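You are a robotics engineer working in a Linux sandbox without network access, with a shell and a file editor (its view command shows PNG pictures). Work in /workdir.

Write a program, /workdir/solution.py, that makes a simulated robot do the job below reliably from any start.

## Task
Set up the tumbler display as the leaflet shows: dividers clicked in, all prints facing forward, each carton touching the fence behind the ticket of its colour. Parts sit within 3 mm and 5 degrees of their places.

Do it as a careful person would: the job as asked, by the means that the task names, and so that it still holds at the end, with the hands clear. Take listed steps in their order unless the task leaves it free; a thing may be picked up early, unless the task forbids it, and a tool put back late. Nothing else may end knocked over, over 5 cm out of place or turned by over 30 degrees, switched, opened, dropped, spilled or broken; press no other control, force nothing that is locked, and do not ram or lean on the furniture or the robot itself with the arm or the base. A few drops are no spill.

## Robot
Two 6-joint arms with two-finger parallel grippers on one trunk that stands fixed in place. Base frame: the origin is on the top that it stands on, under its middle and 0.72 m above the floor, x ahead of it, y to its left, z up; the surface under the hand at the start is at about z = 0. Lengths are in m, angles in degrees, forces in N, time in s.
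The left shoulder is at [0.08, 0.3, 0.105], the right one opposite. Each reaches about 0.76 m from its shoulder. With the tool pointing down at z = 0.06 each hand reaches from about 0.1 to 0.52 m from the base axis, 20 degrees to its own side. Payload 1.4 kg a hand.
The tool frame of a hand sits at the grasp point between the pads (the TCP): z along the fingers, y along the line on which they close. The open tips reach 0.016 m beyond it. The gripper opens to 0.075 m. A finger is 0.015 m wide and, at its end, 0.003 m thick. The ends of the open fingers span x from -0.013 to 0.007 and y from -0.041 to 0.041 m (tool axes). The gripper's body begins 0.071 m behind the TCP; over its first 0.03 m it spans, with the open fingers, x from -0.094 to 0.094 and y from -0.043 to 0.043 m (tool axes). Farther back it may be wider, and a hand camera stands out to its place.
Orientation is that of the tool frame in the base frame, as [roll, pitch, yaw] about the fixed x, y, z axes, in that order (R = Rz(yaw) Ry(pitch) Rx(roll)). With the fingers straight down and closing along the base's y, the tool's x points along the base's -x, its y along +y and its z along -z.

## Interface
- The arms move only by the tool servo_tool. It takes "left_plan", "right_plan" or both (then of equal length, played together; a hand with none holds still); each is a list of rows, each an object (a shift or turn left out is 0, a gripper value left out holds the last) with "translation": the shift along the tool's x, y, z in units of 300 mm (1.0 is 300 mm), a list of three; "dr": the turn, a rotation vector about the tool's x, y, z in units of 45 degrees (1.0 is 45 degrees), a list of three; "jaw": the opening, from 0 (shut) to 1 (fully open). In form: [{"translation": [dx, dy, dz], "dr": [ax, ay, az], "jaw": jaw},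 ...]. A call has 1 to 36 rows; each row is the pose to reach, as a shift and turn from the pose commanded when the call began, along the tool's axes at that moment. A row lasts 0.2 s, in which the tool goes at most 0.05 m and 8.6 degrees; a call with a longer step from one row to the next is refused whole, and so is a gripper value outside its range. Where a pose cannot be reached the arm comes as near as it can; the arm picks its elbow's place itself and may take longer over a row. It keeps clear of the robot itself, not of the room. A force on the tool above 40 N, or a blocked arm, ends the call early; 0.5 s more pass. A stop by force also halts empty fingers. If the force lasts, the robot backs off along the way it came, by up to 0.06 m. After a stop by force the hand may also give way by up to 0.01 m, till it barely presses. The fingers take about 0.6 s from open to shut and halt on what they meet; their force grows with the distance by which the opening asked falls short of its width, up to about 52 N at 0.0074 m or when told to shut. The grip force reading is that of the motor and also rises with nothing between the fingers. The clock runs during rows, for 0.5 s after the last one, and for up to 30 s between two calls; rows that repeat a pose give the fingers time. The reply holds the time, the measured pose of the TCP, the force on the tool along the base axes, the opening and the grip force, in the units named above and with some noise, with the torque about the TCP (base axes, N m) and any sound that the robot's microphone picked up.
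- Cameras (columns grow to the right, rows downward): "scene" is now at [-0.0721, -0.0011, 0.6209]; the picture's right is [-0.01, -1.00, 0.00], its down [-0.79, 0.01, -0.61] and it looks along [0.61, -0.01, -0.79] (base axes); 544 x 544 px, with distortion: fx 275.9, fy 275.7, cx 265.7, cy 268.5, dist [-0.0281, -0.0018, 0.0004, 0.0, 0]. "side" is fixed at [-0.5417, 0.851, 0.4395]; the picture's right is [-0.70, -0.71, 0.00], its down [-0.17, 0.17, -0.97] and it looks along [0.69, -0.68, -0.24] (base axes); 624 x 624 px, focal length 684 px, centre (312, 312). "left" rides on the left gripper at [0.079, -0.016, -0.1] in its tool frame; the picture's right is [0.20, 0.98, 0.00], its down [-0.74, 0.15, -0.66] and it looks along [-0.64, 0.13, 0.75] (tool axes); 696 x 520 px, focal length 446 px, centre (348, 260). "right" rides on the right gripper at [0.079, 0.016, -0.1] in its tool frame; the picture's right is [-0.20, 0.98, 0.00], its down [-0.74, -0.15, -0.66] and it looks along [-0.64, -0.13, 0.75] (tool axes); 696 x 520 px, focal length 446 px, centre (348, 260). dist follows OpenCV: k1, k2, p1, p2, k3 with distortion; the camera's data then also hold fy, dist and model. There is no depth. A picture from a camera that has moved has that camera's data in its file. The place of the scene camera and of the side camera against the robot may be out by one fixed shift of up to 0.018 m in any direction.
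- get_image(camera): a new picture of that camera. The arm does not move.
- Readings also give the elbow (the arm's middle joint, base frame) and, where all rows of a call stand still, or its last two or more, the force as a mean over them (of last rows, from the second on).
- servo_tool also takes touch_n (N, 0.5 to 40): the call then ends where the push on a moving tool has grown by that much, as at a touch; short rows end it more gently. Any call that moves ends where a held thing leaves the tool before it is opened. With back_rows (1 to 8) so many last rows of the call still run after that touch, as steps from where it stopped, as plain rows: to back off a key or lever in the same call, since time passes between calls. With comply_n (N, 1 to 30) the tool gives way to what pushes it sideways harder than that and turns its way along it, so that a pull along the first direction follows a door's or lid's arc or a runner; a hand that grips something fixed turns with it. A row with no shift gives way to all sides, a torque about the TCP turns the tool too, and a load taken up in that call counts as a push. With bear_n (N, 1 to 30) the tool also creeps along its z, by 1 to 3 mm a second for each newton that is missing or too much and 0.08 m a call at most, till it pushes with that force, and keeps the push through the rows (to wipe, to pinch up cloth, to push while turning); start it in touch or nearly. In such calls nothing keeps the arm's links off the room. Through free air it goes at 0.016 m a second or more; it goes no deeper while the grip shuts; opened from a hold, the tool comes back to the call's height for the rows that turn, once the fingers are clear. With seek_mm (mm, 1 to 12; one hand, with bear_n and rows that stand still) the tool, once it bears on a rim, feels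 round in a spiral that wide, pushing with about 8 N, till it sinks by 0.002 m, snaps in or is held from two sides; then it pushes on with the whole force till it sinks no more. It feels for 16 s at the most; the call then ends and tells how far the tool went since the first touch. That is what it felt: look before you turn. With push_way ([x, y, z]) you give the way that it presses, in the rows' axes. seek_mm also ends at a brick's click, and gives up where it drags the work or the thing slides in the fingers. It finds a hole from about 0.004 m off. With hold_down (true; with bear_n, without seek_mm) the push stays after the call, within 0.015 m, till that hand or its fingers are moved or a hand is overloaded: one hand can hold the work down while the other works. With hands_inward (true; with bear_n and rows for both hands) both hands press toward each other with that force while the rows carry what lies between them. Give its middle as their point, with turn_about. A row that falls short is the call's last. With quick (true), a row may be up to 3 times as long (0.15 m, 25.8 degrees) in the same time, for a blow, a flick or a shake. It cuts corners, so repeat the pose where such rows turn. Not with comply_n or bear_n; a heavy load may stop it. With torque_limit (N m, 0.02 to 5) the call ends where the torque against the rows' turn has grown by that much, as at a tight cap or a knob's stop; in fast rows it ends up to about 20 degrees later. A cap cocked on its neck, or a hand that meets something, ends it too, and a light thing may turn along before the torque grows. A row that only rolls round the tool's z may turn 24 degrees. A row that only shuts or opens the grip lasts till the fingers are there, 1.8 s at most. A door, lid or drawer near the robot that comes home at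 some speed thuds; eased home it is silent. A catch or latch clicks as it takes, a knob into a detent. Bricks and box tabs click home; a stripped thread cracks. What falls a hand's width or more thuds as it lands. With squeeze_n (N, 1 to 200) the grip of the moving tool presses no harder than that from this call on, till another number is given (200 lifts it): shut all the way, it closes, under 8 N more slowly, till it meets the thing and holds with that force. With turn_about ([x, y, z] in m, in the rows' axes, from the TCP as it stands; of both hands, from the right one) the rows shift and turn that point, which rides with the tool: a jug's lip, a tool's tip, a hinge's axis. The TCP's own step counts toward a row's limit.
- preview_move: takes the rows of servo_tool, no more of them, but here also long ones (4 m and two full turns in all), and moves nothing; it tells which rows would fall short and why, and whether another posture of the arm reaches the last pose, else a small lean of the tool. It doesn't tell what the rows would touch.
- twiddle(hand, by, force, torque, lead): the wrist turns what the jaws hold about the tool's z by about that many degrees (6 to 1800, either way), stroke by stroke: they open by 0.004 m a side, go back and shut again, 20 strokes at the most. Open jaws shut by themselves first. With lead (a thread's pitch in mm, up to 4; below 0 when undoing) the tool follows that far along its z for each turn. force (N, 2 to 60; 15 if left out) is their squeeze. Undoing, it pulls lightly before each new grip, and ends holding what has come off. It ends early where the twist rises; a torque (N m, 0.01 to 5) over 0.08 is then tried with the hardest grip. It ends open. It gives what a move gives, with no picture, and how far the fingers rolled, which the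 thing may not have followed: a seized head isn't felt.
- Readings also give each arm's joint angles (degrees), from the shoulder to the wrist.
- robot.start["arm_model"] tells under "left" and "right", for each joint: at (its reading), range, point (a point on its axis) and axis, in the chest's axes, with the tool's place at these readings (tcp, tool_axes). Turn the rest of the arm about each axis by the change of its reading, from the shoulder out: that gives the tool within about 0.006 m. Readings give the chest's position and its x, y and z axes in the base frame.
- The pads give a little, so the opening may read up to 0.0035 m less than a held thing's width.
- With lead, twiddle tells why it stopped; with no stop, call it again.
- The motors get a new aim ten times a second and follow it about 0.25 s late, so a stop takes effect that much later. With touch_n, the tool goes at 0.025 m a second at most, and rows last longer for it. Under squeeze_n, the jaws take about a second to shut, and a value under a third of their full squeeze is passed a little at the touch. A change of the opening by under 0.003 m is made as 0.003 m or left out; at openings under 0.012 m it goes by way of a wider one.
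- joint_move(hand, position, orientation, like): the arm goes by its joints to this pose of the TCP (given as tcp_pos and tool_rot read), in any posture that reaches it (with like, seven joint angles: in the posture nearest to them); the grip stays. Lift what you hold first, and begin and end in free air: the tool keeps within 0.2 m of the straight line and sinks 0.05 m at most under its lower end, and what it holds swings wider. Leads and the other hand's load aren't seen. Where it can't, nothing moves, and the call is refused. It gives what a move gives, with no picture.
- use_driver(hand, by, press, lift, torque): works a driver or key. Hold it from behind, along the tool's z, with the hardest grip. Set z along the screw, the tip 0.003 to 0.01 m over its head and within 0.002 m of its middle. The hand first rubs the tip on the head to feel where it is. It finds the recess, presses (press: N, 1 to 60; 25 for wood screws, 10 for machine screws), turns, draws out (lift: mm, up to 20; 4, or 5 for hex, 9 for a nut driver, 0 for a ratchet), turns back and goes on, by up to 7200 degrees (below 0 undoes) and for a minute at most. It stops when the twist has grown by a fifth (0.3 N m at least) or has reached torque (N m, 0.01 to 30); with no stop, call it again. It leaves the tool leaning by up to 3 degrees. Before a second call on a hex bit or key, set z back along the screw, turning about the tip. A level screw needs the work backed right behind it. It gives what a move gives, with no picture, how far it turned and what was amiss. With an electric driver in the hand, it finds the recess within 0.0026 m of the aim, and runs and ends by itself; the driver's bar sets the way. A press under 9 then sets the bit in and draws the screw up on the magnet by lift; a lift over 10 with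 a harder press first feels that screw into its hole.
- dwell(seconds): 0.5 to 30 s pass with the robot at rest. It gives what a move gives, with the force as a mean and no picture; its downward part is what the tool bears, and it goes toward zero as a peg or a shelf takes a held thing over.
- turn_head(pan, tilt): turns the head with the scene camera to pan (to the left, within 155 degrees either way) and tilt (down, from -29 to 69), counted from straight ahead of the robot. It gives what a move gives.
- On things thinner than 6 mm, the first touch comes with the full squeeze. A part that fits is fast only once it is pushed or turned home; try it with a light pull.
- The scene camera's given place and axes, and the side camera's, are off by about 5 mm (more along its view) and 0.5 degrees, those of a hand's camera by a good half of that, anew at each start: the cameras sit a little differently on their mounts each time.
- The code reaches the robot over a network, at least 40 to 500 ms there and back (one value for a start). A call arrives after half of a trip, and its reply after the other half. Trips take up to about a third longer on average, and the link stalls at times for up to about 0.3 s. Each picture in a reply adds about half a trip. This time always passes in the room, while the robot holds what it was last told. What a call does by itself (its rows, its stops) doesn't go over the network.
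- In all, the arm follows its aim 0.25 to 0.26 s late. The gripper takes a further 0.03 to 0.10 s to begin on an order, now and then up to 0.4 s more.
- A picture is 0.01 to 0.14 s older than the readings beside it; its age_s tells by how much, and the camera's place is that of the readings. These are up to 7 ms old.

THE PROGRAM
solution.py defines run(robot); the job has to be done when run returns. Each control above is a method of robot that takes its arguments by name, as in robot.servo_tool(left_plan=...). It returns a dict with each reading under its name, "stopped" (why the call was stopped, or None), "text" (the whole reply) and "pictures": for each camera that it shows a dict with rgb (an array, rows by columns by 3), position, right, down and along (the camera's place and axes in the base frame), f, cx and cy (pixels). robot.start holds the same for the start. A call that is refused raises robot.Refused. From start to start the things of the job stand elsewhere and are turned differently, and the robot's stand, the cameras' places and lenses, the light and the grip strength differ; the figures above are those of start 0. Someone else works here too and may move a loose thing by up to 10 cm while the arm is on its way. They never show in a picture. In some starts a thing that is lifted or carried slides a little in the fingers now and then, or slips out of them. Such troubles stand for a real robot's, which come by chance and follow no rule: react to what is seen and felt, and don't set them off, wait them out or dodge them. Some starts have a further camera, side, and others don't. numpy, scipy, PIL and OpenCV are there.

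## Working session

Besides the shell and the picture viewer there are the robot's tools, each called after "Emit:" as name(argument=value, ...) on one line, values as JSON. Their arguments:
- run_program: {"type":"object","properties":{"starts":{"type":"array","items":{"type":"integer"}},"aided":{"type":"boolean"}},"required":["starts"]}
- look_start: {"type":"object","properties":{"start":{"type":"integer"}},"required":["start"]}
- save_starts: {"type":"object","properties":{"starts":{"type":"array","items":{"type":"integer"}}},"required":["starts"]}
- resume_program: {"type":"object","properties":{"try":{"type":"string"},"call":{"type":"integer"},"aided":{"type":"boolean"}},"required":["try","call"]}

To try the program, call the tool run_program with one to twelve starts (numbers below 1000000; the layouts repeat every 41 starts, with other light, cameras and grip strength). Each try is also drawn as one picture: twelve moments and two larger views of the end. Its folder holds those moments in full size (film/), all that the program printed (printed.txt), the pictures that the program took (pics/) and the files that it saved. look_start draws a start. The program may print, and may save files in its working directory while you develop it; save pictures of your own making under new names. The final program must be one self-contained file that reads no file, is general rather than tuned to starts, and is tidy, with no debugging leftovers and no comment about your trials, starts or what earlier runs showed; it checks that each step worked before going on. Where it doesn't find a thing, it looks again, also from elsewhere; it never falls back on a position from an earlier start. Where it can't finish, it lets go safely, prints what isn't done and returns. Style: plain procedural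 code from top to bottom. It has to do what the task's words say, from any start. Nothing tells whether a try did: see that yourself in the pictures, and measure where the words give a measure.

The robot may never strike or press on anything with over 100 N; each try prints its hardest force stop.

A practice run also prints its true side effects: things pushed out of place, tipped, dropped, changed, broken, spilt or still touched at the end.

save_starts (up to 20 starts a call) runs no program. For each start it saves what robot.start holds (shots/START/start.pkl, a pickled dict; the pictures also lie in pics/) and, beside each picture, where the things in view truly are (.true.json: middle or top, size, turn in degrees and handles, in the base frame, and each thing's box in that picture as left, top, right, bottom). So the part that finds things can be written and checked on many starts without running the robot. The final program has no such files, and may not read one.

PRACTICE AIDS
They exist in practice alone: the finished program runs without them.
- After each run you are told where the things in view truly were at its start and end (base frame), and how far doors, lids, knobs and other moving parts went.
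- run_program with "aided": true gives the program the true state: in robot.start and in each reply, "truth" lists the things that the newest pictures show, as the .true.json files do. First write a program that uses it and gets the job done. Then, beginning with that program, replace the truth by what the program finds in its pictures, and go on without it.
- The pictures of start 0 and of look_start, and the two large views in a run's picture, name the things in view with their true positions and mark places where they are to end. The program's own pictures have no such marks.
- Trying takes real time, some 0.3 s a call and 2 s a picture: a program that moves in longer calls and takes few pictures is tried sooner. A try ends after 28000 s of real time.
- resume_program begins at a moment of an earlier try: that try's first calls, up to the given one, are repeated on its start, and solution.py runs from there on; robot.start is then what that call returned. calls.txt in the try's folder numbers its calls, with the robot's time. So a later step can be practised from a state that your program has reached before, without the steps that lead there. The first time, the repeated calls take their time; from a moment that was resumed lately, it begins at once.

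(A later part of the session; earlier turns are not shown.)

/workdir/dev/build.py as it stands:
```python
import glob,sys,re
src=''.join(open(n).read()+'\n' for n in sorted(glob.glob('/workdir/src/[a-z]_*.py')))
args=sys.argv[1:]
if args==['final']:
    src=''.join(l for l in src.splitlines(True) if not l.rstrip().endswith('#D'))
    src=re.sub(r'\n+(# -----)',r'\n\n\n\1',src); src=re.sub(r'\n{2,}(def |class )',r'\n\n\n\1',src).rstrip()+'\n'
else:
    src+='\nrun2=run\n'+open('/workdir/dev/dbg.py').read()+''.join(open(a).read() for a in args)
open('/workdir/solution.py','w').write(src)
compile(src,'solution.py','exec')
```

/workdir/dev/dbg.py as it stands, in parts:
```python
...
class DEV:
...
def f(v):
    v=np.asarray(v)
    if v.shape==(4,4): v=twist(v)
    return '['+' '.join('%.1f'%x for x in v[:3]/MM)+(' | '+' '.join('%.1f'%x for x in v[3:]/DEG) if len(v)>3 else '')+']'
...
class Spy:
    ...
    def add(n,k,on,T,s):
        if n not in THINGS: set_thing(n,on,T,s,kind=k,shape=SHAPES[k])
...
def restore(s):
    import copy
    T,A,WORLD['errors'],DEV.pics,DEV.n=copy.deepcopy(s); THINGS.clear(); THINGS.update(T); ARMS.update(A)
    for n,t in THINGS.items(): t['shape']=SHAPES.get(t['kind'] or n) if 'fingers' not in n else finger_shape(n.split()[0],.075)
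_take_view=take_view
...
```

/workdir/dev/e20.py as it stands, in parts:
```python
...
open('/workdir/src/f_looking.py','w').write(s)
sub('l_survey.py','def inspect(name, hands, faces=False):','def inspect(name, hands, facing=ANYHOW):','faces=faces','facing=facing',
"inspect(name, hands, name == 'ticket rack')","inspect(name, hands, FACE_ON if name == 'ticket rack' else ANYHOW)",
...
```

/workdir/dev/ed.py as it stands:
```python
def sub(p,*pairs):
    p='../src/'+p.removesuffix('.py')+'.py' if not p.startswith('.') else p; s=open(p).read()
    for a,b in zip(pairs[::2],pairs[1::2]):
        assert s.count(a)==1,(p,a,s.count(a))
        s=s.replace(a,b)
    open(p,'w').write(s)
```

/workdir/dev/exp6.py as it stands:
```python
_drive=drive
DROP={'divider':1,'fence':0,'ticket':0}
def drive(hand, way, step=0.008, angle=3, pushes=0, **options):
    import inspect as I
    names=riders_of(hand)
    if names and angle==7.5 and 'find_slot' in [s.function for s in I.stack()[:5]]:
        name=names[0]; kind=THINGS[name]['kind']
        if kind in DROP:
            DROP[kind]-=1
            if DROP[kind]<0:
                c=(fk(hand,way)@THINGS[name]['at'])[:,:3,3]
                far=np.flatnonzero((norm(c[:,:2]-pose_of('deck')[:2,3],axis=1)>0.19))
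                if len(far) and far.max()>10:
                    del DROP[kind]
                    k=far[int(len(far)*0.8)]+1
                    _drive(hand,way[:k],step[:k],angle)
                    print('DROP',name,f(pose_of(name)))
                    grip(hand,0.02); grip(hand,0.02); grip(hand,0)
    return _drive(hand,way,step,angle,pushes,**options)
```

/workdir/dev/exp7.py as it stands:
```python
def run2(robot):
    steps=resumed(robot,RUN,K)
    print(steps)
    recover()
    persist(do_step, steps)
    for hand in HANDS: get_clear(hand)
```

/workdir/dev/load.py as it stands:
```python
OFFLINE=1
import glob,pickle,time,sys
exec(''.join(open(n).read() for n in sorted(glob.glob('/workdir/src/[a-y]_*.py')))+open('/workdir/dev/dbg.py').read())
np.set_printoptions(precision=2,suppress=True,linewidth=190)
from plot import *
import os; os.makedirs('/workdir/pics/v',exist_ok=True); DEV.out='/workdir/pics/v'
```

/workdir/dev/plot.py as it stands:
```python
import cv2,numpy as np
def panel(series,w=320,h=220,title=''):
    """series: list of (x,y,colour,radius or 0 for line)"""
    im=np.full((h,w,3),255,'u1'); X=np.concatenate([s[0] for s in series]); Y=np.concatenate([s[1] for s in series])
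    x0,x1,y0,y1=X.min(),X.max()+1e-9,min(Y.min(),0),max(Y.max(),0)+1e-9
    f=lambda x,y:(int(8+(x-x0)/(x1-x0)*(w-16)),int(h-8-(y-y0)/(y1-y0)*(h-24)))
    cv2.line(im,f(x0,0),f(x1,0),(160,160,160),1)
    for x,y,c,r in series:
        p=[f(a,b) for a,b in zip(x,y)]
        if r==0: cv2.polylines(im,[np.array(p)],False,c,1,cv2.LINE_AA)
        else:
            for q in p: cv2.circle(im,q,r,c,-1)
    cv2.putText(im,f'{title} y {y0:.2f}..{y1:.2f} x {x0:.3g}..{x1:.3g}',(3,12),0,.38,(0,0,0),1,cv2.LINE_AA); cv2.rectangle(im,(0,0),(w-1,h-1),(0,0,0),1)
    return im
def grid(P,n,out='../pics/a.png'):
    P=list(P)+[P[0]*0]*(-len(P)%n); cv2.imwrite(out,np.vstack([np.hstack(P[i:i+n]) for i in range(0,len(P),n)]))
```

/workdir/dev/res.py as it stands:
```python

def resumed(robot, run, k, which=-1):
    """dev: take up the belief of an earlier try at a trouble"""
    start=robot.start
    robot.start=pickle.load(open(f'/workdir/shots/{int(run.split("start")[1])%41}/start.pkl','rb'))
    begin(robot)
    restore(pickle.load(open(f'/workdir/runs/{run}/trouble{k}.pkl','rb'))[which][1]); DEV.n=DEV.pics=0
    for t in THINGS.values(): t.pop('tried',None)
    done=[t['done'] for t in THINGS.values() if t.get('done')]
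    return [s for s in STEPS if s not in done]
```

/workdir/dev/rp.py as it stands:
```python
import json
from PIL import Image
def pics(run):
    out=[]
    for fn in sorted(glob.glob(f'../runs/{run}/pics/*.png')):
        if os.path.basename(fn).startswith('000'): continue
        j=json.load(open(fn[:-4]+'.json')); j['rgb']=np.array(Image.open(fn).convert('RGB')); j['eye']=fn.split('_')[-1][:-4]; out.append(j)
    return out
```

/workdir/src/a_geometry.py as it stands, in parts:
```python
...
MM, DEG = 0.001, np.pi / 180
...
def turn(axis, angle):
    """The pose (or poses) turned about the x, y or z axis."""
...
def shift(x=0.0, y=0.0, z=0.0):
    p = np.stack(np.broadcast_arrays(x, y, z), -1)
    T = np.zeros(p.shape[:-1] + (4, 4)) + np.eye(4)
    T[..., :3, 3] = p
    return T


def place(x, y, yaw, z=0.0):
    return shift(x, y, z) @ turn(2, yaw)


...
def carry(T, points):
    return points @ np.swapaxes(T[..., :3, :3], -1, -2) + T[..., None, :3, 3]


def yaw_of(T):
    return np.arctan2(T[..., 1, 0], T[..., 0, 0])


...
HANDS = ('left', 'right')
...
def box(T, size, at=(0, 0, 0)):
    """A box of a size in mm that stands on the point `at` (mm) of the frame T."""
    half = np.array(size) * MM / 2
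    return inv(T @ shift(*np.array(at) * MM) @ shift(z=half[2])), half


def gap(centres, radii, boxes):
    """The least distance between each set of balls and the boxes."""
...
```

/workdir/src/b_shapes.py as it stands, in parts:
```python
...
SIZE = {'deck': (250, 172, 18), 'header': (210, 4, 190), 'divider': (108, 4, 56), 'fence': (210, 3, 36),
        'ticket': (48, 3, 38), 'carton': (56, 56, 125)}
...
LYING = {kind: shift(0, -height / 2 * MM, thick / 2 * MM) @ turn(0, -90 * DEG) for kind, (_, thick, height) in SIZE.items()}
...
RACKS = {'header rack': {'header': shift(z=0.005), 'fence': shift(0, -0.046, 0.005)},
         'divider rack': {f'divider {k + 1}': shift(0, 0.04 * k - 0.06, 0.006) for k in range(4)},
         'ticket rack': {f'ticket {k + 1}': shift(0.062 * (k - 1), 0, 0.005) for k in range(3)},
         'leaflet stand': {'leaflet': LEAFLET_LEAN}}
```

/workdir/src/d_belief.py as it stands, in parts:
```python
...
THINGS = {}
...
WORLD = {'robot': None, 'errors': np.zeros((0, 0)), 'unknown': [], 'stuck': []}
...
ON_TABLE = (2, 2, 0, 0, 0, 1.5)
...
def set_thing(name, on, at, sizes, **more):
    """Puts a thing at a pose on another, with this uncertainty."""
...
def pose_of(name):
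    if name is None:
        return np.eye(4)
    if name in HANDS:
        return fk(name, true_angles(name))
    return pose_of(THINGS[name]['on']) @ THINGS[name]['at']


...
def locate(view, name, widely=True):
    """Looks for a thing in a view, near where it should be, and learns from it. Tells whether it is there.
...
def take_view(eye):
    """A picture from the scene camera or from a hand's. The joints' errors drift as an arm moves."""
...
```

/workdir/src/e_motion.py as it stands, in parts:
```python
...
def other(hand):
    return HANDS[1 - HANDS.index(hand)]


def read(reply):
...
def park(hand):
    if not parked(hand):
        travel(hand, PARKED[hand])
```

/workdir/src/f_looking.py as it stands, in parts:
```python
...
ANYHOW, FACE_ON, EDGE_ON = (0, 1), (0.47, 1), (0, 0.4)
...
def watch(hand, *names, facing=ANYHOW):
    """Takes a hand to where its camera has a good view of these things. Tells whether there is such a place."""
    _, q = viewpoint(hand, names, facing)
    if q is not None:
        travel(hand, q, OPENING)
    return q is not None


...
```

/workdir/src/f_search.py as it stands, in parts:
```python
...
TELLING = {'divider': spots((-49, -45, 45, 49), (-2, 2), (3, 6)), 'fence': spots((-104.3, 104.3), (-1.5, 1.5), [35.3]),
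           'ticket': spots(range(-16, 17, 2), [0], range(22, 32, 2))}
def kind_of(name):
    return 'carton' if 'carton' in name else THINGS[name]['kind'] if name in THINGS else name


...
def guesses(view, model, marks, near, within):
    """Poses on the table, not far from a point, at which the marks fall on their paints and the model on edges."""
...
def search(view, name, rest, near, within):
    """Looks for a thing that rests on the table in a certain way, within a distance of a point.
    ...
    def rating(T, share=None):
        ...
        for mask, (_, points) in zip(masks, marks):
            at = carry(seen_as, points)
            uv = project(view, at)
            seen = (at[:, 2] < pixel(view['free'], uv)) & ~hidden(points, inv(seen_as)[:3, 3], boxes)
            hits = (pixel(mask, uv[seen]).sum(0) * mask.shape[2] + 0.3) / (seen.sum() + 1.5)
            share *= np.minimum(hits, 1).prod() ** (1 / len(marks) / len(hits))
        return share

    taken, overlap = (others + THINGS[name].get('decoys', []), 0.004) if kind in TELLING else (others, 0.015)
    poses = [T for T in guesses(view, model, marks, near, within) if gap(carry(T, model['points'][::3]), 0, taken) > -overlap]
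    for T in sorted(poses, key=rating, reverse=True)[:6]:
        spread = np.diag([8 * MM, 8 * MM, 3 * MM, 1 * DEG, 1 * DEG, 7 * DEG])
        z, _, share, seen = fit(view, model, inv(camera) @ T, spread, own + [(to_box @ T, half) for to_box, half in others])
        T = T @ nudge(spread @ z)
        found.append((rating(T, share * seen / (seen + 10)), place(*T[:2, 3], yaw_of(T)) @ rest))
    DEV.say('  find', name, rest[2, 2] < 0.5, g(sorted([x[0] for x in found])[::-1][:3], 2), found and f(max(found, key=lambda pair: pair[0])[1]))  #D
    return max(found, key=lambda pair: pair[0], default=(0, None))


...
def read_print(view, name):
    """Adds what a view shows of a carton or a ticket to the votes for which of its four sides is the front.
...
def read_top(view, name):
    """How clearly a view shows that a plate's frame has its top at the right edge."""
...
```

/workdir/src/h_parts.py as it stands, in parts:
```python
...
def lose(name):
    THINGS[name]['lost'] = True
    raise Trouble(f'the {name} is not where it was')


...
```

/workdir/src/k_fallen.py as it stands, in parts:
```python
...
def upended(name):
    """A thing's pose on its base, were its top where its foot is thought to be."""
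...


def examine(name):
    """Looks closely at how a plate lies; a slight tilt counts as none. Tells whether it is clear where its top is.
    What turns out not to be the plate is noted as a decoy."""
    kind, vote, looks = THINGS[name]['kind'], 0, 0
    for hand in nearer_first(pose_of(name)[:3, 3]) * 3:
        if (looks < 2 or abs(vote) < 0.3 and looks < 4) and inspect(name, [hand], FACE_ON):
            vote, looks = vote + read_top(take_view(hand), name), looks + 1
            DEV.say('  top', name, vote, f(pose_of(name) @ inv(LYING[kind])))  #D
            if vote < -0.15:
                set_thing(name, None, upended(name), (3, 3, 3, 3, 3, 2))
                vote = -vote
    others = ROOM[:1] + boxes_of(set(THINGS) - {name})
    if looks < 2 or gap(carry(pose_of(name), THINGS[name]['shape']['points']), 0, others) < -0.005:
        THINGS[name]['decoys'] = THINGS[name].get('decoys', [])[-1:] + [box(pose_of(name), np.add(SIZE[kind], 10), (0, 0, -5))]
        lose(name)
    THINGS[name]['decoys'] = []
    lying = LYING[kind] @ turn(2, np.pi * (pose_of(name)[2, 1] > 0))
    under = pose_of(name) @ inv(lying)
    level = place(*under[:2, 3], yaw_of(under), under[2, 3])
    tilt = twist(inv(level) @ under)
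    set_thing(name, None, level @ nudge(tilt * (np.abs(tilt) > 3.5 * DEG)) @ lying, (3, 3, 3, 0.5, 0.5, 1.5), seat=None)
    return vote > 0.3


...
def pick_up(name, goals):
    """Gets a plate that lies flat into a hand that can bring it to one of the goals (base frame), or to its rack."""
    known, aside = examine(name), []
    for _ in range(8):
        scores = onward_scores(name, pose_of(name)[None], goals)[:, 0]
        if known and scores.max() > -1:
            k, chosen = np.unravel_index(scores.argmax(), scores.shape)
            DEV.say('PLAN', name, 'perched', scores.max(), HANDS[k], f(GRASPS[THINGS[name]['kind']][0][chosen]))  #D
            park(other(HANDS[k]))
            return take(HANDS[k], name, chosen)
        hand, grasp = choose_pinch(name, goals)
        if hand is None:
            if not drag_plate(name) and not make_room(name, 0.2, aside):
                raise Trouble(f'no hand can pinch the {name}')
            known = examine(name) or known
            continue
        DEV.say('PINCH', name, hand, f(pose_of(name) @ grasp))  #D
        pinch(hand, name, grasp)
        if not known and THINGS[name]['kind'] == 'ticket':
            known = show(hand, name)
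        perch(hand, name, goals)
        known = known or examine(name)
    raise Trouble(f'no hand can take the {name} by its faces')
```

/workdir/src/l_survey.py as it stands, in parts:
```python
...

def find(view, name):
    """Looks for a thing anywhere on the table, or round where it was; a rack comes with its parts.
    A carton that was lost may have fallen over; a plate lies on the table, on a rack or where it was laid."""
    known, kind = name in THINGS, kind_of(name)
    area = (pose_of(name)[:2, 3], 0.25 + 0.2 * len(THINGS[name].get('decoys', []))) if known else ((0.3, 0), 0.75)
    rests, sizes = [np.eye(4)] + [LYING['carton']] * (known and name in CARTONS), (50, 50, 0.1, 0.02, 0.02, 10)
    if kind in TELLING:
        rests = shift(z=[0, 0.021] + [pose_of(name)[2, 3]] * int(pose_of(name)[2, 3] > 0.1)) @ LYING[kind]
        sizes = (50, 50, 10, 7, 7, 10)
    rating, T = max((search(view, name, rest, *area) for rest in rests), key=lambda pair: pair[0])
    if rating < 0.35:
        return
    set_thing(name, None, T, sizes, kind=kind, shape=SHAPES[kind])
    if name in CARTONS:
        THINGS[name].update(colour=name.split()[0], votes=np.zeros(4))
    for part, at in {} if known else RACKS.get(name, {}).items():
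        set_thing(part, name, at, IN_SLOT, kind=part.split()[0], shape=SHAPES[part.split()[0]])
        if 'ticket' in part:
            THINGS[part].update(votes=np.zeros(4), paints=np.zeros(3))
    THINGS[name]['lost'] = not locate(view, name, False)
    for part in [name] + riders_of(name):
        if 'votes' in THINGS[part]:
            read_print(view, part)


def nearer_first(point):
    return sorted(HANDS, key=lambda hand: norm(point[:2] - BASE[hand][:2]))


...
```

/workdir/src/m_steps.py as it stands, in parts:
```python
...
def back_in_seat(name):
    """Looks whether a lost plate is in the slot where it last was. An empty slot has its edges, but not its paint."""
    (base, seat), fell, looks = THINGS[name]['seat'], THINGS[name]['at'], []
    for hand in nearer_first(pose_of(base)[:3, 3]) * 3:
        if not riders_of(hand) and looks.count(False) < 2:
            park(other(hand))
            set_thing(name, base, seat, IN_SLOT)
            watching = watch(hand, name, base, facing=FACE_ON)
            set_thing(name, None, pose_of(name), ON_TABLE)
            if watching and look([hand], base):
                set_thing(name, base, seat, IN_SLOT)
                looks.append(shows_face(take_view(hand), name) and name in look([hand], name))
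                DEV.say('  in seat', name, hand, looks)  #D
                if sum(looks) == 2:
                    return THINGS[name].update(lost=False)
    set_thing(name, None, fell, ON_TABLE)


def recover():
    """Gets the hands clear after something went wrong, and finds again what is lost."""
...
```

View /workdir/pics/a.png

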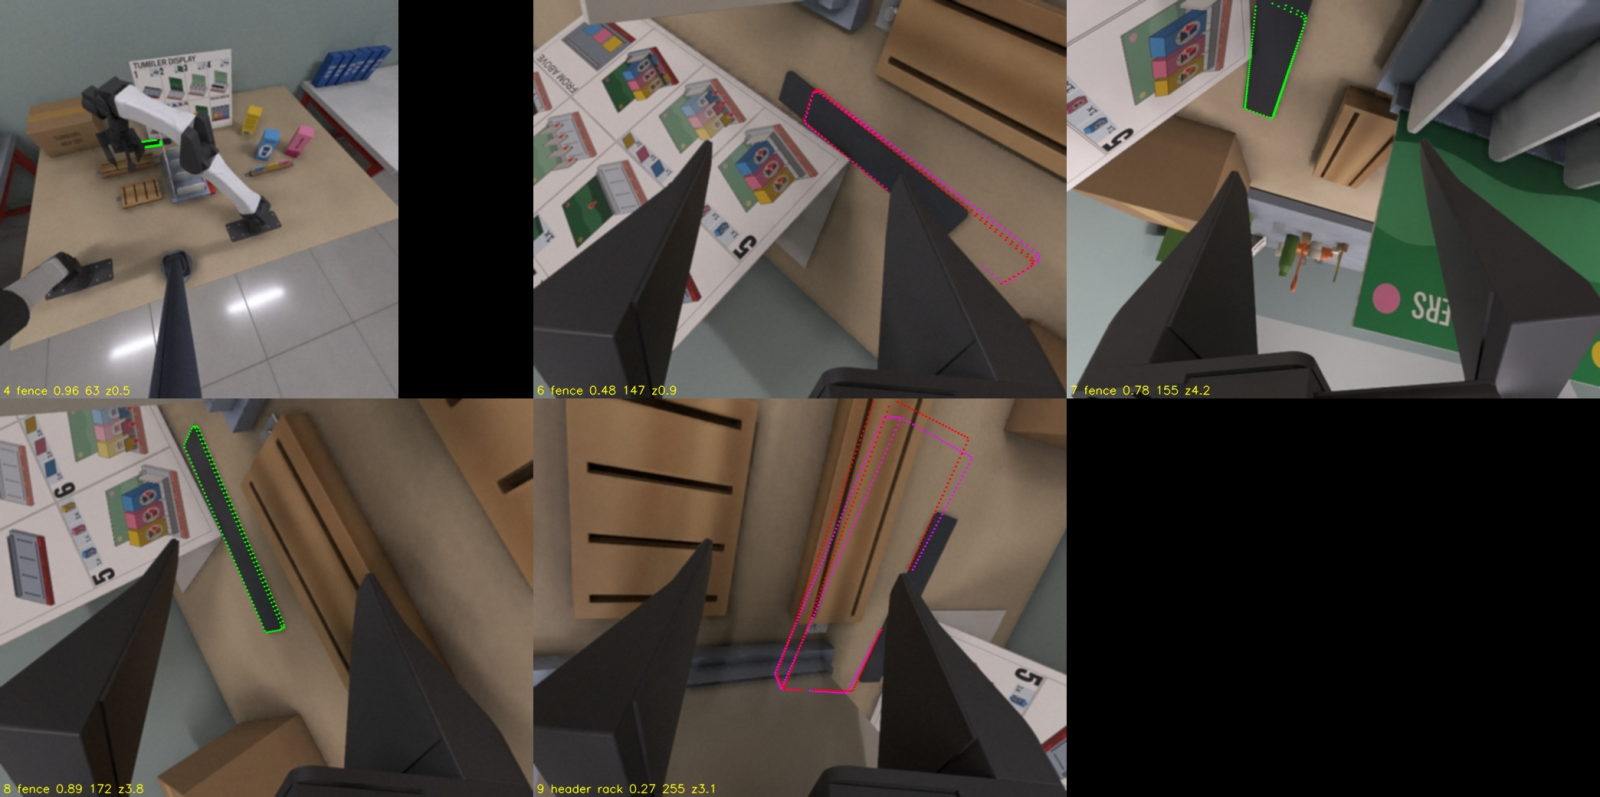

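```bash
cd /workdir/dev; cat > t12.py <<'E'
exec(open("load.py").read()); exec(open("rp.py").read())
class Rb:
    def get_image(s,camera): return {'pictures':{camera:P[DEV.pics]}}
DEV.quiet=True; DEV.say=lambda *a:None
for run,ks,name,true in (('049_start285',(1,2,3,4,5,6),'fence',(570,-6)),('044_start252',(2,3),'fence',(445,-415)),('045_start286',(2,),'divider 3',(334,6)),('045_start285',(3,),'fence',(570,-6))):
    P=pics(run); WORLD['robot']=Rb(); done=set()
    for k in ks:
        ring=pickle.load(open(f'../runs/{run}/trouble{k}.pkl','rb'))
        last=max(i for i,(e,_) in enumerate(ring) if e=='scene')
        for eye,snap in ring[last+1:-1]:
            restore(snap)
            if P[DEV.pics]['eye']!=eye or str(snap[1][eye]['q'].round(3)) in done: continue
            done.add(str(snap[1][eye]['q'].round(3)))
            view=_take_view(eye); kind=kind_of(name); t=time.time()
            res=[search(view,name,rest,pose_of(name)[:2,3],0.15) for rest in shift(z=[0,.021])@LYING[kind]]
            print(run,k,eye,'believed',f((pose_of(name)@inv(LYING[kind]))[:3,3]),'true',true,*['%.2f %s'%(r,'' if T is None else f((T@inv(LYING[kind]))[:3,3])) for r,T in res],'%.0fs'%(time.time()-t),flush=True)
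E
python3 t12.py
```

```text
049_start285 1 left believed [552.1 45.0 20.9] true (570, -6) 0.71 [566.0 -5.2 0.0] 0.44 [552.8 9.8 21.0] 2s
049_start285 1 right believed [552.1 45.0 20.9] true (570, -6) 0.68 [578.8 -5.0 0.0] 0.57 [578.2 -9.5 21.0] 2s
049_start285 1 left believed [568.4 43.6 -0.9] true (570, -6) 0.61 [570.6 -7.8 0.0] 0.30 [538.6 -7.7 21.0] 2s
049_start285 1 left believed [568.3 43.0 -2.0] true (570, -6) 0.48 [565.4 42.3 0.0] 0.31 [534.6 60.3 21.0] 2s
049_start285 2 right believed [229.8 -145.9 17.9] true (570, -6) 0.51 [240.3 -45.1 0.0] 0.31 [245.8 -124.8 21.0] 2s
049_start285 2 right believed [230.0 -145.8 18.9] true (570, -6) 0.52 [225.7 -113.1 0.0] 0.40 [229.7 -134.7 21.0] 2s
049_start285 2 left believed [230.0 -145.8 18.9] true (570, -6) 0.41 [351.1 -34.6 0.0] 0.40 [344.7 -17.3 21.0] 2s
049_start285 2 left believed [232.0 -145.8 14.9] true (570, -6) 0.46 [235.5 -153.2 0.0] 0.48 [230.5 -133.7 21.0] 2s
049_start285 3 right believed [411.2 -525.3 0.7] true (570, -6) 0.14 [267.1 -507.0 0.0] 0.11 [266.7 -479.7 21.0] 1s
049_start285 3 left believed [411.2 -525.3 0.7] true (570, -6) 0.21 [396.4 -656.8 0.0] 0.07 [494.0 -646.9 21.0] 1s
049_start285 3 left believed [377.2 -495.5 7.1] true (570, -6) 0.20 [360.6 -613.5 0.0] 0.03 [266.4 -394.0 21.0] 1s
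049_start285 3 right believed [377.2 -495.5 7.1] true (570, -6) 0.10 [291.4 -527.2 0.0] 0.02 [477.5 -557.3 21.0] 1s
049_start285 3 left believed [377.2 -495.5 7.1] true (570, -6) 0.24 [261.4 -510.7 0.0] 0.13 [264.2 -484.1 21.0] 1s
049_start285 3 left believed [377.0 -495.7 6.0] true (570, -6) 0.25 [262.0 -493.5 0.0] 0.14 [268.3 -485.4 21.0] 1s
049_start285 4 right believed [360.2 -98.3 21.7] true (570, -6) 0.34 [398.6 -205.5 0.0] 0.30 [228.0 -83.4 21.0] 2s
049_start285 4 left believed [360.2 -98.3 21.7] true (570, -6) 0.19 [431.9 -46.3 0.0] 0.20 [396.3 -186.3 21.0] 2s
049_start285 4 right believed [360.2 -98.3 21.7] true (570, -6) 0.19 [311.3 -177.7 0.0] 0.30 [366.3 -164.6 21.0] 2s
049_start285 4 left believed [360.2 -98.3 21.7] true (570, -6) 0.52 [227.2 -111.1 0.0] 0.34 [222.1 -112.4 21.0] 2s
049_start285 4 right believed [360.2 -98.3 21.7] true (570, -6) 0.27 [407.8 -210.0 0.0] 0.22 [228.7 -92.0 21.0] 1s
049_start285 4 left believed [360.2 -98.3 21.7] true (570, -6) 0.30 [249.3 -98.3 0.0] 0.33 [391.4 -170.2 21.0] 1s
049_start285 5 right believed [238.7 -145.8 14.5] true (570, -6) 0.55 [237.7 15.4 0.0] 0.50 [243.2 -20.3 21.0] 1s
049_start285 5 left believed [238.7 -145.8 14.5] true (570, -6) 0.31 [200.7 -103.4 0.0] 0.36 [209.4 -19.0 21.0] 1s
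049_start285 5 right believed [238.7 -145.8 14.5] true (570, -6) 0.16 [271.4 -70.4 0.0] 0.23 [260.0 -64.5 21.0] 1s
049_start285 5 left believed [238.7 -145.8 14.5] true (570, -6) 0.57 [219.2 -115.4 0.0] 0.37 [217.8 -59.8 21.0] 2s
049_start285 5 left believed [241.3 -146.3 6.7] true (570, -6) 0.43 [241.1 -123.9 0.0] 0.49 [237.7 -70.8 21.0] 2s
049_start285 5 right believed [241.3 -146.3 6.7] true (570, -6) 0.19 [262.8 -32.9 0.0] 0.42 [260.5 -103.7 21.0] 2s
049_start285 5 right believed [238.2 -146.1 14.8] true (570, -6) 0.22 [237.2 -126.5 0.0] 0.32 [237.9 -143.0 21.0] 2s
049_start285 6 right believed [548.9 -325.5 21.0] true (570, -6) 0.18 [678.8 -415.7 0.0] 0.14 [640.4 -350.2 21.0] 1s
049_start285 6 right believed [753.5 -352.0 5.3] true (570, -6) 0.14 [678.6 -408.6 0.0] 0.09 [662.0 -426.7 21.0] 1s
049_start285 6 left believed [753.5 -352.0 5.3] true (570, -6) 0.00 [627.2 -270.7 0.0] 0.00 [577.6 -368.1 21.0] 1s
049_start285 6 right believed [753.5 -352.0 5.3] true (570, -6) 0.10 [624.0 -283.4 0.0] 0.11 [636.1 -287.6 21.0] 1s
049_start285 6 left believed [753.5 -352.0 5.3] true (570, -6) 0.23 [590.6 -290.8 0.0] 0.06 [683.0 -242.3 21.0] 1s
049_start285 6 right believed [753.5 -352.0 5.3] true (570, -6) 0.23 [657.3 -345.2 0.0] 0.13 [612.9 -339.8 21.0] 1s
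049_start285 6 left believed [753.5 -352.0 5.3] true (570, -6) 0.00 [797.1 -220.2 0.0] 0.08 [626.3 -315.7 21.0] 1s
044_start252 2 right believed [243.9 -263.9 18.4] true (445, -415) 0.36 [214.3 -237.2 0.0] 0.42 [258.6 -236.7 21.0] 2s
044_start252 2 right believed [257.3 -274.1 -11.1] true (445, -415) 0.54 [378.1 -270.6 0.0] 0.26 [250.5 -266.9 21.0] 2s
044_start252 2 left believed [257.3 -274.1 -11.1] true (445, -415) 0.64 [380.8 -397.0 0.0] 0.40 [377.3 -376.9 21.0] 1s
044_start252 2 right believed [257.3 -274.1 -11.1] true (445, -415) 0.17 [261.8 -255.3 0.0] 0.25 [298.4 -300.7 21.0] 1s
044_start252 2 right believed [254.4 -271.6 -6.9] true (445, -415) 0.48 [193.2 -229.2 0.0] 0.11 [196.4 -234.7 21.0] 1s
044_start252 2 left believed [254.4 -271.6 -6.9] true (445, -415) 0.64 [351.5 -389.1 0.0] 0.33 [358.8 -352.2 21.0] 2s
044_start252 2 right believed [254.4 -271.6 -6.9] true (445, -415) 0.60 [239.9 -282.9 0.0] 0.50 [232.2 -285.4 21.0] 2s
044_start252 2 right believed [253.9 -271.2 -6.1] true (445, -415) 0.58 [246.8 -277.8 0.0] 0.16 [262.3 -265.2 21.0] 1s
044_start252 2 left believed [253.9 -271.2 -6.1] true (445, -415) 0.40 [352.2 -392.1 0.0] 0.21 [137.4 -159.6 21.0] 1s
044_start252 3 right believed [253.9 -271.2 -6.1] true (445, -415) 0.24 [256.9 -265.2 0.0] 0.48 [245.0 -270.5 21.0] 1s
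044_start252 3 left believed [254.4 -270.4 -5.6] true (445, -415) 0.31 [367.5 -264.1 0.0] 0.37 [336.9 -159.4 21.0] 2s
044_start252 3 right believed [254.4 -270.4 -5.6] true (445, -415) 0.42 [199.9 -240.9 0.0] 0.43 [228.1 -279.4 21.0] 2s
044_start252 3 right believed [253.5 -269.9 -7.9] true (445, -415) 0.55 [366.2 -278.6 0.0] 0.48 [340.1 -305.5 21.0] 2s
044_start252 3 left believed [253.5 -269.9 -7.9] true (445, -415) 0.50 [370.8 -387.6 0.0] 0.41 [373.3 -374.5 21.0] 2s
044_start252 3 right believed [253.5 -269.9 -7.9] true (445, -415) 0.43 [189.0 -218.4 0.0] 0.47 [186.3 -234.0 21.0] 1s
044_start252 3 left believed [253.6 -269.9 -8.4] true (445, -415) 0.47 [358.7 -390.8 0.0] 0.42 [389.2 -377.6 21.0] 1s
045_start286 2 left believed [332.6 6.1 4.3] true (334, 6) 0.63 [333.3 3.9 0.0] 0.49 [335.8 11.8 21.0] 2s
045_start286 2 left believed [333.7 6.1 2.6] true (334, 6) 0.64 [333.4 5.8 0.0] 0.59 [334.7 7.3 21.0] 2s
045_start286 2 right believed [333.7 6.1 2.6] true (334, 6) 0.67 [333.8 6.2 0.0] 0.32 [317.2 13.5 21.0] 1s
045_start285 3 right believed [545.9 -13.1 20.7] true (570, -6) 0.67 [576.7 -10.1 0.0] 0.57 [569.8 -14.3 21.0] 2s
045_start285 3 right believed [567.8 -9.2 -1.9] true (570, -6) 0.67 [566.4 -9.8 0.0] 0.50 [559.5 -14.1 21.0] 2s
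045_start285 3 left believed [567.8 -9.2 -1.9] true (570, -6) 0.70 [564.3 -6.4 0.0] 0.41 [544.4 -15.4 21.0] 2s
045_start285 3 left believed [566.5 -8.8 -0.8] true (570, -6) 0.72 [566.6 -8.5 0.0] 0.46 [550.3 -15.6 21.0] 2s
```

```bash
cd /workdir/dev; python3 - <<'E'
from ed import sub
p='/workdir/src/k_fallen.py'; s=open(p).read()
a=s.index("    kind, vote, looks = THINGS[name]['kind'], 0, 0"); b=s.index("    lying = LYING[kind] @ turn(2")
s=s[:a]+'''    thing, kind, vote, looks = THINGS[name], THINGS[name]['kind'], 0, 0
    for hand in nearer_first(pose_of(name)[:3, 3]) * 3:
        if looks >= 2 and (abs(vote) > 0.3 or looks == 4):
            break
        park(other(hand))
        if not watch(hand, name, facing=FACE_ON):
            continue
        view = take_view(hand)
        if not ((looks or pose_of(name)[2, 3] > 0.1) and locate(view, name)):
            vote, looks = 0, 0
            if not find(view, name, 0.5):
                continue
        vote, looks = vote + read_top(view, name), looks + 1
        DEV.say('  top', name, vote, f(pose_of(name) @ inv(LYING[kind])))  #D
        if vote < -0.15:
            set_thing(name, None, upended(name), (3, 3, 3, 3, 3, 2))
            vote = -vote
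    if not looks:
        thing['decoys'] = thing.get('decoys', [])[-1:] + [box(pose_of(name), np.add(SIZE[kind], 10), (0, 0, -5))]
        lose(name)
    thing['decoys'] = []
'''+s[b:]
s=s.replace("known = examine(name) or known","known = examine(name)")
open(p,'w').write(s)
sub('l_survey', "def find(view, name):", "def find(view, name, least=0.35):",
'''a plate lies on the table, on a rack or where it was laid."""''', '''a plate lies on the table, on a rack or where it was laid.
    Tells whether it was found with at least this rating."""''',
"""    if rating < 0.35:
        return
""", """    if rating < least:
        return False
""", """            read_print(view, part)

""", """            read_print(view, part)
    return not THINGS[name]['lost']

""")
sub('f_search', """    taken, overlap = (others + THINGS[name].get('decoys', []), 0.004) if kind in TELLING else (others, 0.015)
    poses = [T for T in guesses(view, model, marks, near, within) if gap(carry(T, model['points'][::3]), 0, taken) > -overlap]
    for T in sorted(poses, key=rating, reverse=True)[:6]:
""", """    def fits_in(T):
        if kind not in TELLING:
            return gap(carry(T, model['points'][::9]), 0, others) > -0.015
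        alike = THINGS[name].get('decoys', []) + [box(pose_of('deck'), (258, 180, 90), (0, 0, -20))] * (kind == 'fence')
        return gap(carry(T, model['points']), 0, others + alike) > -0.004

    for T in sorted(filter(fits_in, guesses(view, model, marks, near, within)), key=rating, reverse=True)[:6]:
""", """        found.append((rating(T, share * seen / (seen + 10)), place(*T[:2, 3], yaw_of(T)) @ rest))
""", """        level = place(*T[:2, 3], yaw_of(T))
        if kind not in TELLING or fits_in(level):
            found.append((rating(T, share * seen / (seen + 10)), level @ rest))
""")
sub('m_steps', """                    return THINGS[name].update(lost=False)
    set_thing(name, None, fell, ON_TABLE)
""", """                    return THINGS[name].update(lost=False)
    set_thing(name, None, fell, ON_TABLE)
    for hand in HANDS:
        park(hand)
""")
E
sed -n '/^def examine/,/^def touch_down/p' ../src/k_fallen.py; python3 t12.py | awk '{print $1,$2,$3,$8,$9,$10,$11,$12,$13,$14,$15,$16,$17,$18}' | awk '$7>0.44 || $11>0.44'
```

```text
def examine(name):
    """Looks closely at how a plate lies; a slight tilt counts as none. Tells whether it is clear where its top is.
    What turns out not to be the plate is noted as a decoy."""
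    thing, kind, vote, looks = THINGS[name], THINGS[name]['kind'], 0, 0
    for hand in nearer_first(pose_of(name)[:3, 3]) * 3:
        if looks >= 2 and (abs(vote) > 0.3 or looks == 4):
            break
        park(other(hand))
        if not watch(hand, name, facing=FACE_ON):
            continue
        view = take_view(hand)
        if not ((looks or pose_of(name)[2, 3] > 0.1) and locate(view, name)):
            vote, looks = 0, 0
            if not find(view, name, 0.5):
                continue
        vote, looks = vote + read_top(view, name), looks + 1
        DEV.say('  top', name, vote, f(pose_of(name) @ inv(LYING[kind])))  #D
        if vote < -0.15:
            set_thing(name, None, upended(name), (3, 3, 3, 3, 3, 2))
            vote = -vote
    if not looks:
        thing['decoys'] = thing.get('decoys', [])[-1:] + [box(pose_of(name), np.add(SIZE[kind], 10), (0, 0, -5))]
        lose(name)
    thing['decoys'] = []
    lying = LYING[kind] @ turn(2, np.pi * (pose_of(name)[2, 1] > 0))
    under = pose_of(name) @ inv(lying)
    level = place(*under[:2, 3], yaw_of(under), under[2, 3])
    tilt = twist(inv(level) @ under)
    set_thing(name, None, level @ nudge(tilt * (np.abs(tilt) > 3.5 * DEG)) @ lying, (3, 3, 3, 0.5, 0.5, 1.5), seat=None)
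    return vote > 0.3


def touch_down(hand, name, grasp, opening):
049_start285 1 left true (570, -6) 0.71 [566.0 -5.2 0.0] 0.44 [552.8 9.8 21.0]
049_start285 1 right true (570, -6) 0.68 [578.8 -5.0 0.0] 0.58 [577.6 -14.0 21.0]
049_start285 1 left true (570, -6) 0.61 [570.6 -7.8 0.0] 0.32 [536.0 -7.4 21.0]
049_start285 1 left true (570, -6) 0.53 [562.7 42.0 0.0] 0.31 [534.6 60.3 21.0]
044_start252 2 left true (445, -415) 0.64 [382.5 -396.8 0.0] 0.00 1s  
044_start252 2 left true (445, -415) 0.65 [347.6 -388.9 0.0] 0.00 1s  
044_start252 2 left true (445, -415) 0.46 [346.0 -391.0 0.0] 0.00 1s  
044_start252 3 left true (445, -415) 0.51 [371.7 -391.3 0.0] 0.00 1s  
045_start286 2 left true (334, 6) 0.63 [333.4 4.0 0.0] 0.49 [335.8 11.7 21.0]
045_start286 2 left true (334, 6) 0.63 [333.2 5.5 0.0] 0.59 [334.7 7.3 21.0]
045_start286 2 right true (334, 6) 0.68 [333.8 6.2 0.0] 0.33 [317.3 13.4 21.0]
045_start285 3 right true (570, -6) 0.67 [576.8 -10.0 0.0] 0.55 [568.6 -17.0 21.0]
045_start285 3 right true (570, -6) 0.67 [566.4 -9.8 0.0] 0.50 [557.5 -12.7 21.0]
045_start285 3 left true (570, -6) 0.73 [564.2 -6.6 0.0] 0.40 [544.4 -15.5 21.0]
045_start285 3 left true (570, -6) 0.79 [567.7 -8.2 0.0] 0.45 [549.5 -16.0 21.0]
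```

```bash
cd /workdir/dev; echo "RUN='045_start285';K=2" > /tmp/r.py; python3 build.py res.py /tmp/r.py exp7.py
```

```text
(no output)
```

Emit:
resume_program(try="045_start285", call=451, aided=true)

```text
start 285: the program ran to its end; ended at 1169 s after 210 calls; force stops 0; side effects: none; picture: runs/050_start285/film.png
truly, at the start (base frame, m): display deck middle [0.392, -0.219, 0.019], turned -73.0 degrees; front fence middle [0.438, 0.1, 0.023], turned -90.0 degrees; header board middle [0.484, 0.1, 0.1], turned -90.0 degrees; little tumbler carton middle [0.506, -0.483, 0.063], turned 53.0 degrees; yellow price ticket middle [0.27, -0.48, 0.024], turned -90.0 degrees; little tumbler carton middle [0.333, -0.626, 0.063], turned -43.0 degrees; pink price ticket middle [0.27, -0.542, 0.024], turned -90.0 degrees; little tumbler carton middle [0.354, -0.483, 0.063], turned -122.0 degrees; blue price ticket middle [0.27, -0.418, 0.024], turned -90.0 degrees; lane divider middle [0.31, 0.13, 0.034], turned -90.0 degrees; lane divider middle [0.31, 0.09, 0.034], turned -90.0 degrees; lane divider middle [0.31, 0.05, 0.034], turned -90.0 degrees; lane divider middle [0.31, 0.01, 0.034], turned -90.0 degrees; tumbler shipping case middle [0.7, 0.31, 0.068], turned -87.0 degrees
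truly, at the end (base frame, m): display deck middle [0.351, -0.128, 0.019], turned -1.0 degrees; front fence middle [0.35, -0.181, 0.025], turned 179.0 degrees; header board middle [0.353, -0.055, 0.102], turned -1.0 degrees; little tumbler carton middle [0.506, -0.483, 0.063], turned 53.0 degrees; yellow price ticket middle [0.27, -0.48, 0.024], turned -90.0 degrees; little tumbler carton middle [0.333, -0.626, 0.063], turned -43.0 degrees; pink price ticket middle [0.27, -0.542, 0.024], turned -90.0 degrees; little tumbler carton middle [0.354, -0.483, 0.063], turned -122.0 degrees; blue price ticket middle [0.27, -0.418, 0.024], turned -90.0 degrees; lane divider middle [0.384, -0.121, 0.036], turned -1.0 degrees; lane divider middle [0.318, -0.12, 0.036], turned 179.0 degrees; lane divider middle [0.252, -0.119, 0.036], turned -1.0 degrees; lane divider middle [0.45, -0.122, 0.036], turned -1.0 degrees
```

```bash
cd /workdir; cat > dev/fl.sh <<'E'
grep -n '^DROP\|^RAISE\|^CRASH\|^DRAG [fdt]\|  drag [lr]\|^PINCH\|pinched\|  perch\|pass on\|  top \|in seat\|^PLAN\|^DONE\|^TURN\|^PUT\|stopped' $1/out.txt | cut -c1-140 | tail -n +${2:-1} | head -${3:-50}
E
bash dev/fl.sh runs/050*
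```

```text
6:  in seat fence left [np.False_]
11:  in seat fence right [np.False_, np.False_]
31:  top fence 0.9012331 [577.5 3.4 1.6 | 1.7 1.9 82.2]
36:  top fence 1.8402706 [572.1 1.9 0.2 | 0.7 1.9 82.7]
37:DRAG fence 250 120 0 -inf
38:RAISE 1 no hand can pinch the fence @ <module> run run2 persist do_step pick_up call 20
56:  top fence 0.86348295 [570.4 -6.8 0.6 | 0.7 1.9 82.5]
61:  top fence 1.7326043 [570.7 -4.3 1.0 | 1.1 1.6 82.8]
62:DRAG fence 250 146 0 -inf
63:RAISE 2 no hand can pinch the fence @ <module> run run2 persist do_step pick_up call 28
81:  top fence 0.933388 [568.9 5.3 0.2 | 0.7 1.6 83.3]
86:  top fence 1.4718972 [570.6 -0.4 -1.4 | 0.7 1.7 82.6]
87:DRAG fence 250 117 0 -inf
88:RAISE 3 no hand can pinch the fence @ <module> run run2 persist do_step pick_up call 36
106:  top fence 0.547182 [572.1 -4.4 0.5 | 0.7 1.3 82.3]
111:  top fence 1.3964598 [568.8 -3.7 0.1 | 0.9 1.5 82.5]
112:DRAG fence 250 141 44 -0.38557872508745555
113:  drag right [-24.0 -5.8 0.0 | 0.0 0.0 0.0] [557.9 -86.8 18.8 | -111.5 -97.9 -40.7]
124:RAISE 4 the fence is not where it was @ persist do_step pick_up drag_plate touch_down lose call 55
145:  top fence 0.90744436 [566.1 -5.4 -0.2 | -2.0 -1.7 83.0]
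150:  top fence 1.697376 [565.9 -5.2 0.1 | -2.4 -1.5 82.7]
151:DRAG fence 250 149 41 -0.24268471133161965
152:  drag right [-23.0 -4.5 0.0 | 0.0 0.0 0.0] [555.3 -88.3 18.9 | -111.3 -98.0 -40.6]
172:  top fence 0.4160563 [559.9 2.2 -11.2 | -4.6 -5.1 80.1]
177:  top fence 0.44271708 [559.7 -0.3 -10.6 | -2.1 -2.7 79.6]
178:DRAG fence 250 0 0 -inf
179:RAISE 5 no hand can pinch the fence @ <module> run run2 persist do_step pick_up call 92
203:  top fence 0.7026485 [549.0 -5.3 1.1 | -2.4 -2.7 79.1]
208:  top fence 1.426324 [551.7 -3.5 0.4 | -2.5 -2.6 79.9]
209:DRAG fence 250 151 0 -inf
210:RAISE 6 no hand can pinch the fence @ <module> run run2 persist do_step pick_up call 103
228:  top fence 0.36619967 [556.7 -4.3 -4.1 | -1.8 -2.6 79.4]
233:  top fence 0.8787615 [553.0 -7.7 -0.6 | 0.6 -0.5 78.7]
234:  perch right 87 36 [-0.02 0.86] yellow carton [-12.6 -3.6 125.0 | 0.0 -0.0 136.7]
235:PINCH fence right [545.3 -46.4 15.8 | -98.1 119.6 26.3]
252:  pinched 0.0352 [0.1 5.7 -2.4 | -0.9 0.3 0.7] [-0.5  0.2  4. ]
255:  perch right 87 32 [1.12 0.90] yellow carton [12.6 12.6 125.0 | -0.0 -0.0 139.4]
256:  perch right 87 37 [1.12 0.93] yellow carton [-12.6 6.0 125.0 | -0.0 0.0 149.1]
280:PLAN fence perched 0.8983418367346938 right [66.0 0.0 31.7 | 0.0 157.5 0.0]
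329:DONE fence [-0.0 0.1 -0.8 | -0.9 -0.0 -0.0]
```

```bash
cd /workdir/dev; python3 - <<'E'
from ed import sub
sub('k_fallen', """        view = take_view(hand)
        if not ((looks""", """        view = take_view(hand)
        for landmark in ('deck', *RACKS):
            locate(view, landmark)
        if not ((looks""",
"np.meshgrid((-0.35, 0, 0.35), np.arange(0, 360, 45) * DEG, (-0.3, 0.2, 0.7))", "np.meshgrid((-0.42, -0.2, 0, 0.2, 0.42), np.arange(0, 360, 45) * DEG, (-0.3, 0.2, 0.6, 0.9))")
E
sed -i "s/^DROP=.*/DROP={'ticket':1}/" exp6.py; python3 build.py exp6.py
```

```text
(no output)
```

Emit:
run_program(starts=[285,286,253], aided=true)

```text
start 285: the program ran to its end; ended at 2113 s after 1115 calls; force stops 0; side effects: none; picture: runs/051_start285/film.png
truly, at the start (base frame, m): display deck middle [0.392, -0.219, 0.019], turned -73.0 degrees; front fence middle [0.438, 0.1, 0.023], turned -90.0 degrees; header board middle [0.484, 0.1, 0.1], turned -90.0 degrees; little tumbler carton middle [0.506, -0.483, 0.063], turned 53.0 degrees; yellow price ticket middle [0.27, -0.48, 0.024], turned -90.0 degrees; little tumbler carton middle [0.333, -0.626, 0.063], turned -43.0 degrees; pink price ticket middle [0.27, -0.542, 0.024], turned -90.0 degrees; little tumbler carton middle [0.354, -0.483, 0.063], turned -122.0 degrees; blue price ticket middle [0.27, -0.418, 0.024], turned -90.0 degrees; lane divider middle [0.31, 0.13, 0.034], turned -90.0 degrees; lane divider middle [0.31, 0.09, 0.034], turned -90.0 degrees; lane divider middle [0.31, 0.05, 0.034], turned -90.0 degrees; lane divider middle [0.31, 0.01, 0.034], turned -90.0 degrees; tumbler shipping case middle [0.7, 0.31, 0.068], turned -87.0 degrees
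truly, at the end (base frame, m): display deck middle [0.398, -0.162, 0.019], turned 6.0 degrees; front fence middle [0.403, -0.214, 0.025], turned -174.0 degrees; header board middle [0.39, -0.089, 0.102], turned 6.0 degrees; little tumbler carton middle [0.333, -0.192, 0.081], turned 6.0 degrees; yellow price ticket middle [0.34, -0.244, 0.026], turned 6.0 degrees; little tumbler carton middle [0.4, -0.184, 0.081], turned 6.0 degrees; pink price ticket middle [0.373, -0.419, 0.002], turned -31.0 degrees; little tumbler carton middle [0.463, -0.178, 0.081], turned 6.0 degrees; blue price ticket middle [0.27, -0.418, 0.024], turned -90.0 degrees; lane divider middle [0.495, -0.144, 0.036], turned 6.0 degrees; lane divider middle [0.43, -0.151, 0.036], turned 6.0 degrees; lane divider middle [0.364, -0.158, 0.036], turned 6.0 degrees; lane divider middle [0.298, -0.165, 0.036], turned 6.0 degrees

start 286: the program ran to its end; ended at 1998 s after 1409 calls; force stops 0; side effects: none; picture: runs/051_start286/film.png
truly, at the start (base frame, m): display deck middle [0.262, -0.209, 0.019], turned 104.0 degrees; front fence middle [0.388, 0.1, 0.023], turned -90.0 degrees; header board middle [0.434, 0.1, 0.1], turned -90.0 degrees; little tumbler carton middle [0.384, -0.489, 0.063], turned 55.0 degrees; yellow price ticket middle [0.22, -0.48, 0.024], turned -90.0 degrees; little tumbler carton middle [0.29, -0.504, 0.063], turned -1.0 degrees; pink price ticket middle [0.22, -0.542, 0.024], turned -90.0 degrees; little tumbler carton middle [0.438, -0.357, 0.063], turned 89.0 degrees; blue price ticket middle [0.22, -0.418, 0.024], turned -90.0 degrees; lane divider middle [0.26, 0.13, 0.034], turned -90.0 degrees; lane divider middle [0.26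, 0.09, 0.034], turned -90.0 degrees; lane divider middle [0.26, 0.05, 0.034], turned -90.0 degrees; lane divider middle [0.26, 0.01, 0.034], turned -90.0 degrees; leaflet middle [0.638, -0.305, 0.133], turned -86.0 degrees; tumbler shipping case middle [0.65, 0.31, 0.068], turned -87.0 degrees
truly, at the end (base frame, m): display deck middle [0.319, -0.19, 0.019], turned -58.0 degrees; front fence middle [0.275, -0.217, 0.025], turned -58.0 degrees; header board middle [0.382, -0.151, 0.102], turned -58.0 degrees; little tumbler carton middle [0.265, -0.145, 0.081], turned -58.0 degrees; yellow price ticket middle [0.22, -0.173, 0.026], turned -58.0 degrees; little tumbler carton middle [0.298, -0.199, 0.081], turned -58.0 degrees; pink price ticket middle [0.255, -0.23, 0.026], turned -58.0 degrees; little tumbler carton middle [0.334, -0.257, 0.081], turned -58.0 degrees; blue price ticket middle [0.289, -0.286, 0.026], turned -58.0 degrees; lane divider middle [0.343, -0.214, 0.036], turned -59.0 degrees; lane divider middle [0.274, -0.101, 0.036], turned -58.0 degrees; lane divider middle [0.308, -0.157, 0.036], turned -58.0 degrees; lane divider middle [0.377, -0.27, 0.036], turned -59.0 degrees

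start 253: the program ran to its end; ended at 1822 s after 1348 calls; force stops 0; side effects: none; picture: runs/051_start253/film.png
truly, at the start (base frame, m): display deck middle [0.242, 0.031, 0.019], turned -158.0 degrees; front fence middle [0.438, 0.3, 0.023], turned -90.0 degrees; header board middle [0.484, 0.3, 0.1], turned -90.0 degrees; little tumbler carton middle [0.397, -0.28, 0.063], turned 149.0 degrees; yellow price ticket middle [0.27, -0.28, 0.024], turned -90.0 degrees; little tumbler carton middle [0.362, -0.413, 0.063], turned 14.0 degrees; pink price ticket middle [0.27, -0.342, 0.024], turned -90.0 degrees; little tumbler carton middle [0.453, -0.105, 0.063], turned -73.0 degrees; blue price ticket middle [0.27, -0.218, 0.024], turned -90.0 degrees; lane divider middle [0.31, 0.33, 0.034], turned -90.0 degrees; lane divider middle [0.31, 0.29, 0.034], turned -90.0 degrees; lane divider middle [0.31, 0.25, 0.034], turned -90.0 degrees; lane divider middle [0.31, 0.21, 0.034], turned -90.0 degrees; leaflet middle [0.638, -0.2, 0.133], turned -86.0 degrees
truly, at the end (base frame, m): display deck middle [0.278, 0.012, 0.019], turned -157.0 degrees; front fence middle [0.259, 0.061, 0.025], turned -158.0 degrees; header board middle [0.306, -0.054, 0.102], turned -157.0 degrees; little tumbler carton middle [0.329, 0.057, 0.081], turned -158.0 degrees; yellow price ticket middle [0.31, 0.107, 0.026], turned -157.0 degrees; little tumbler carton middle [0.27, 0.033, 0.081], turned -158.0 degrees; pink price ticket middle [0.249, 0.082, 0.026], turned -157.0 degrees; little tumbler carton middle [0.208, 0.007, 0.081], turned -158.0 degrees; blue price ticket middle [0.189, 0.056, 0.026], turned -157.0 degrees; lane divider middle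 [0.251, -0.008, 0.036], turned -157.0 degrees; lane divider middle [0.19, -0.033, 0.036], turned -157.0 degrees; lane divider middle [0.373, 0.043, 0.036], turned -157.0 degrees; lane divider middle [0.312, 0.017, 0.036], turned -157.0 degrees
```

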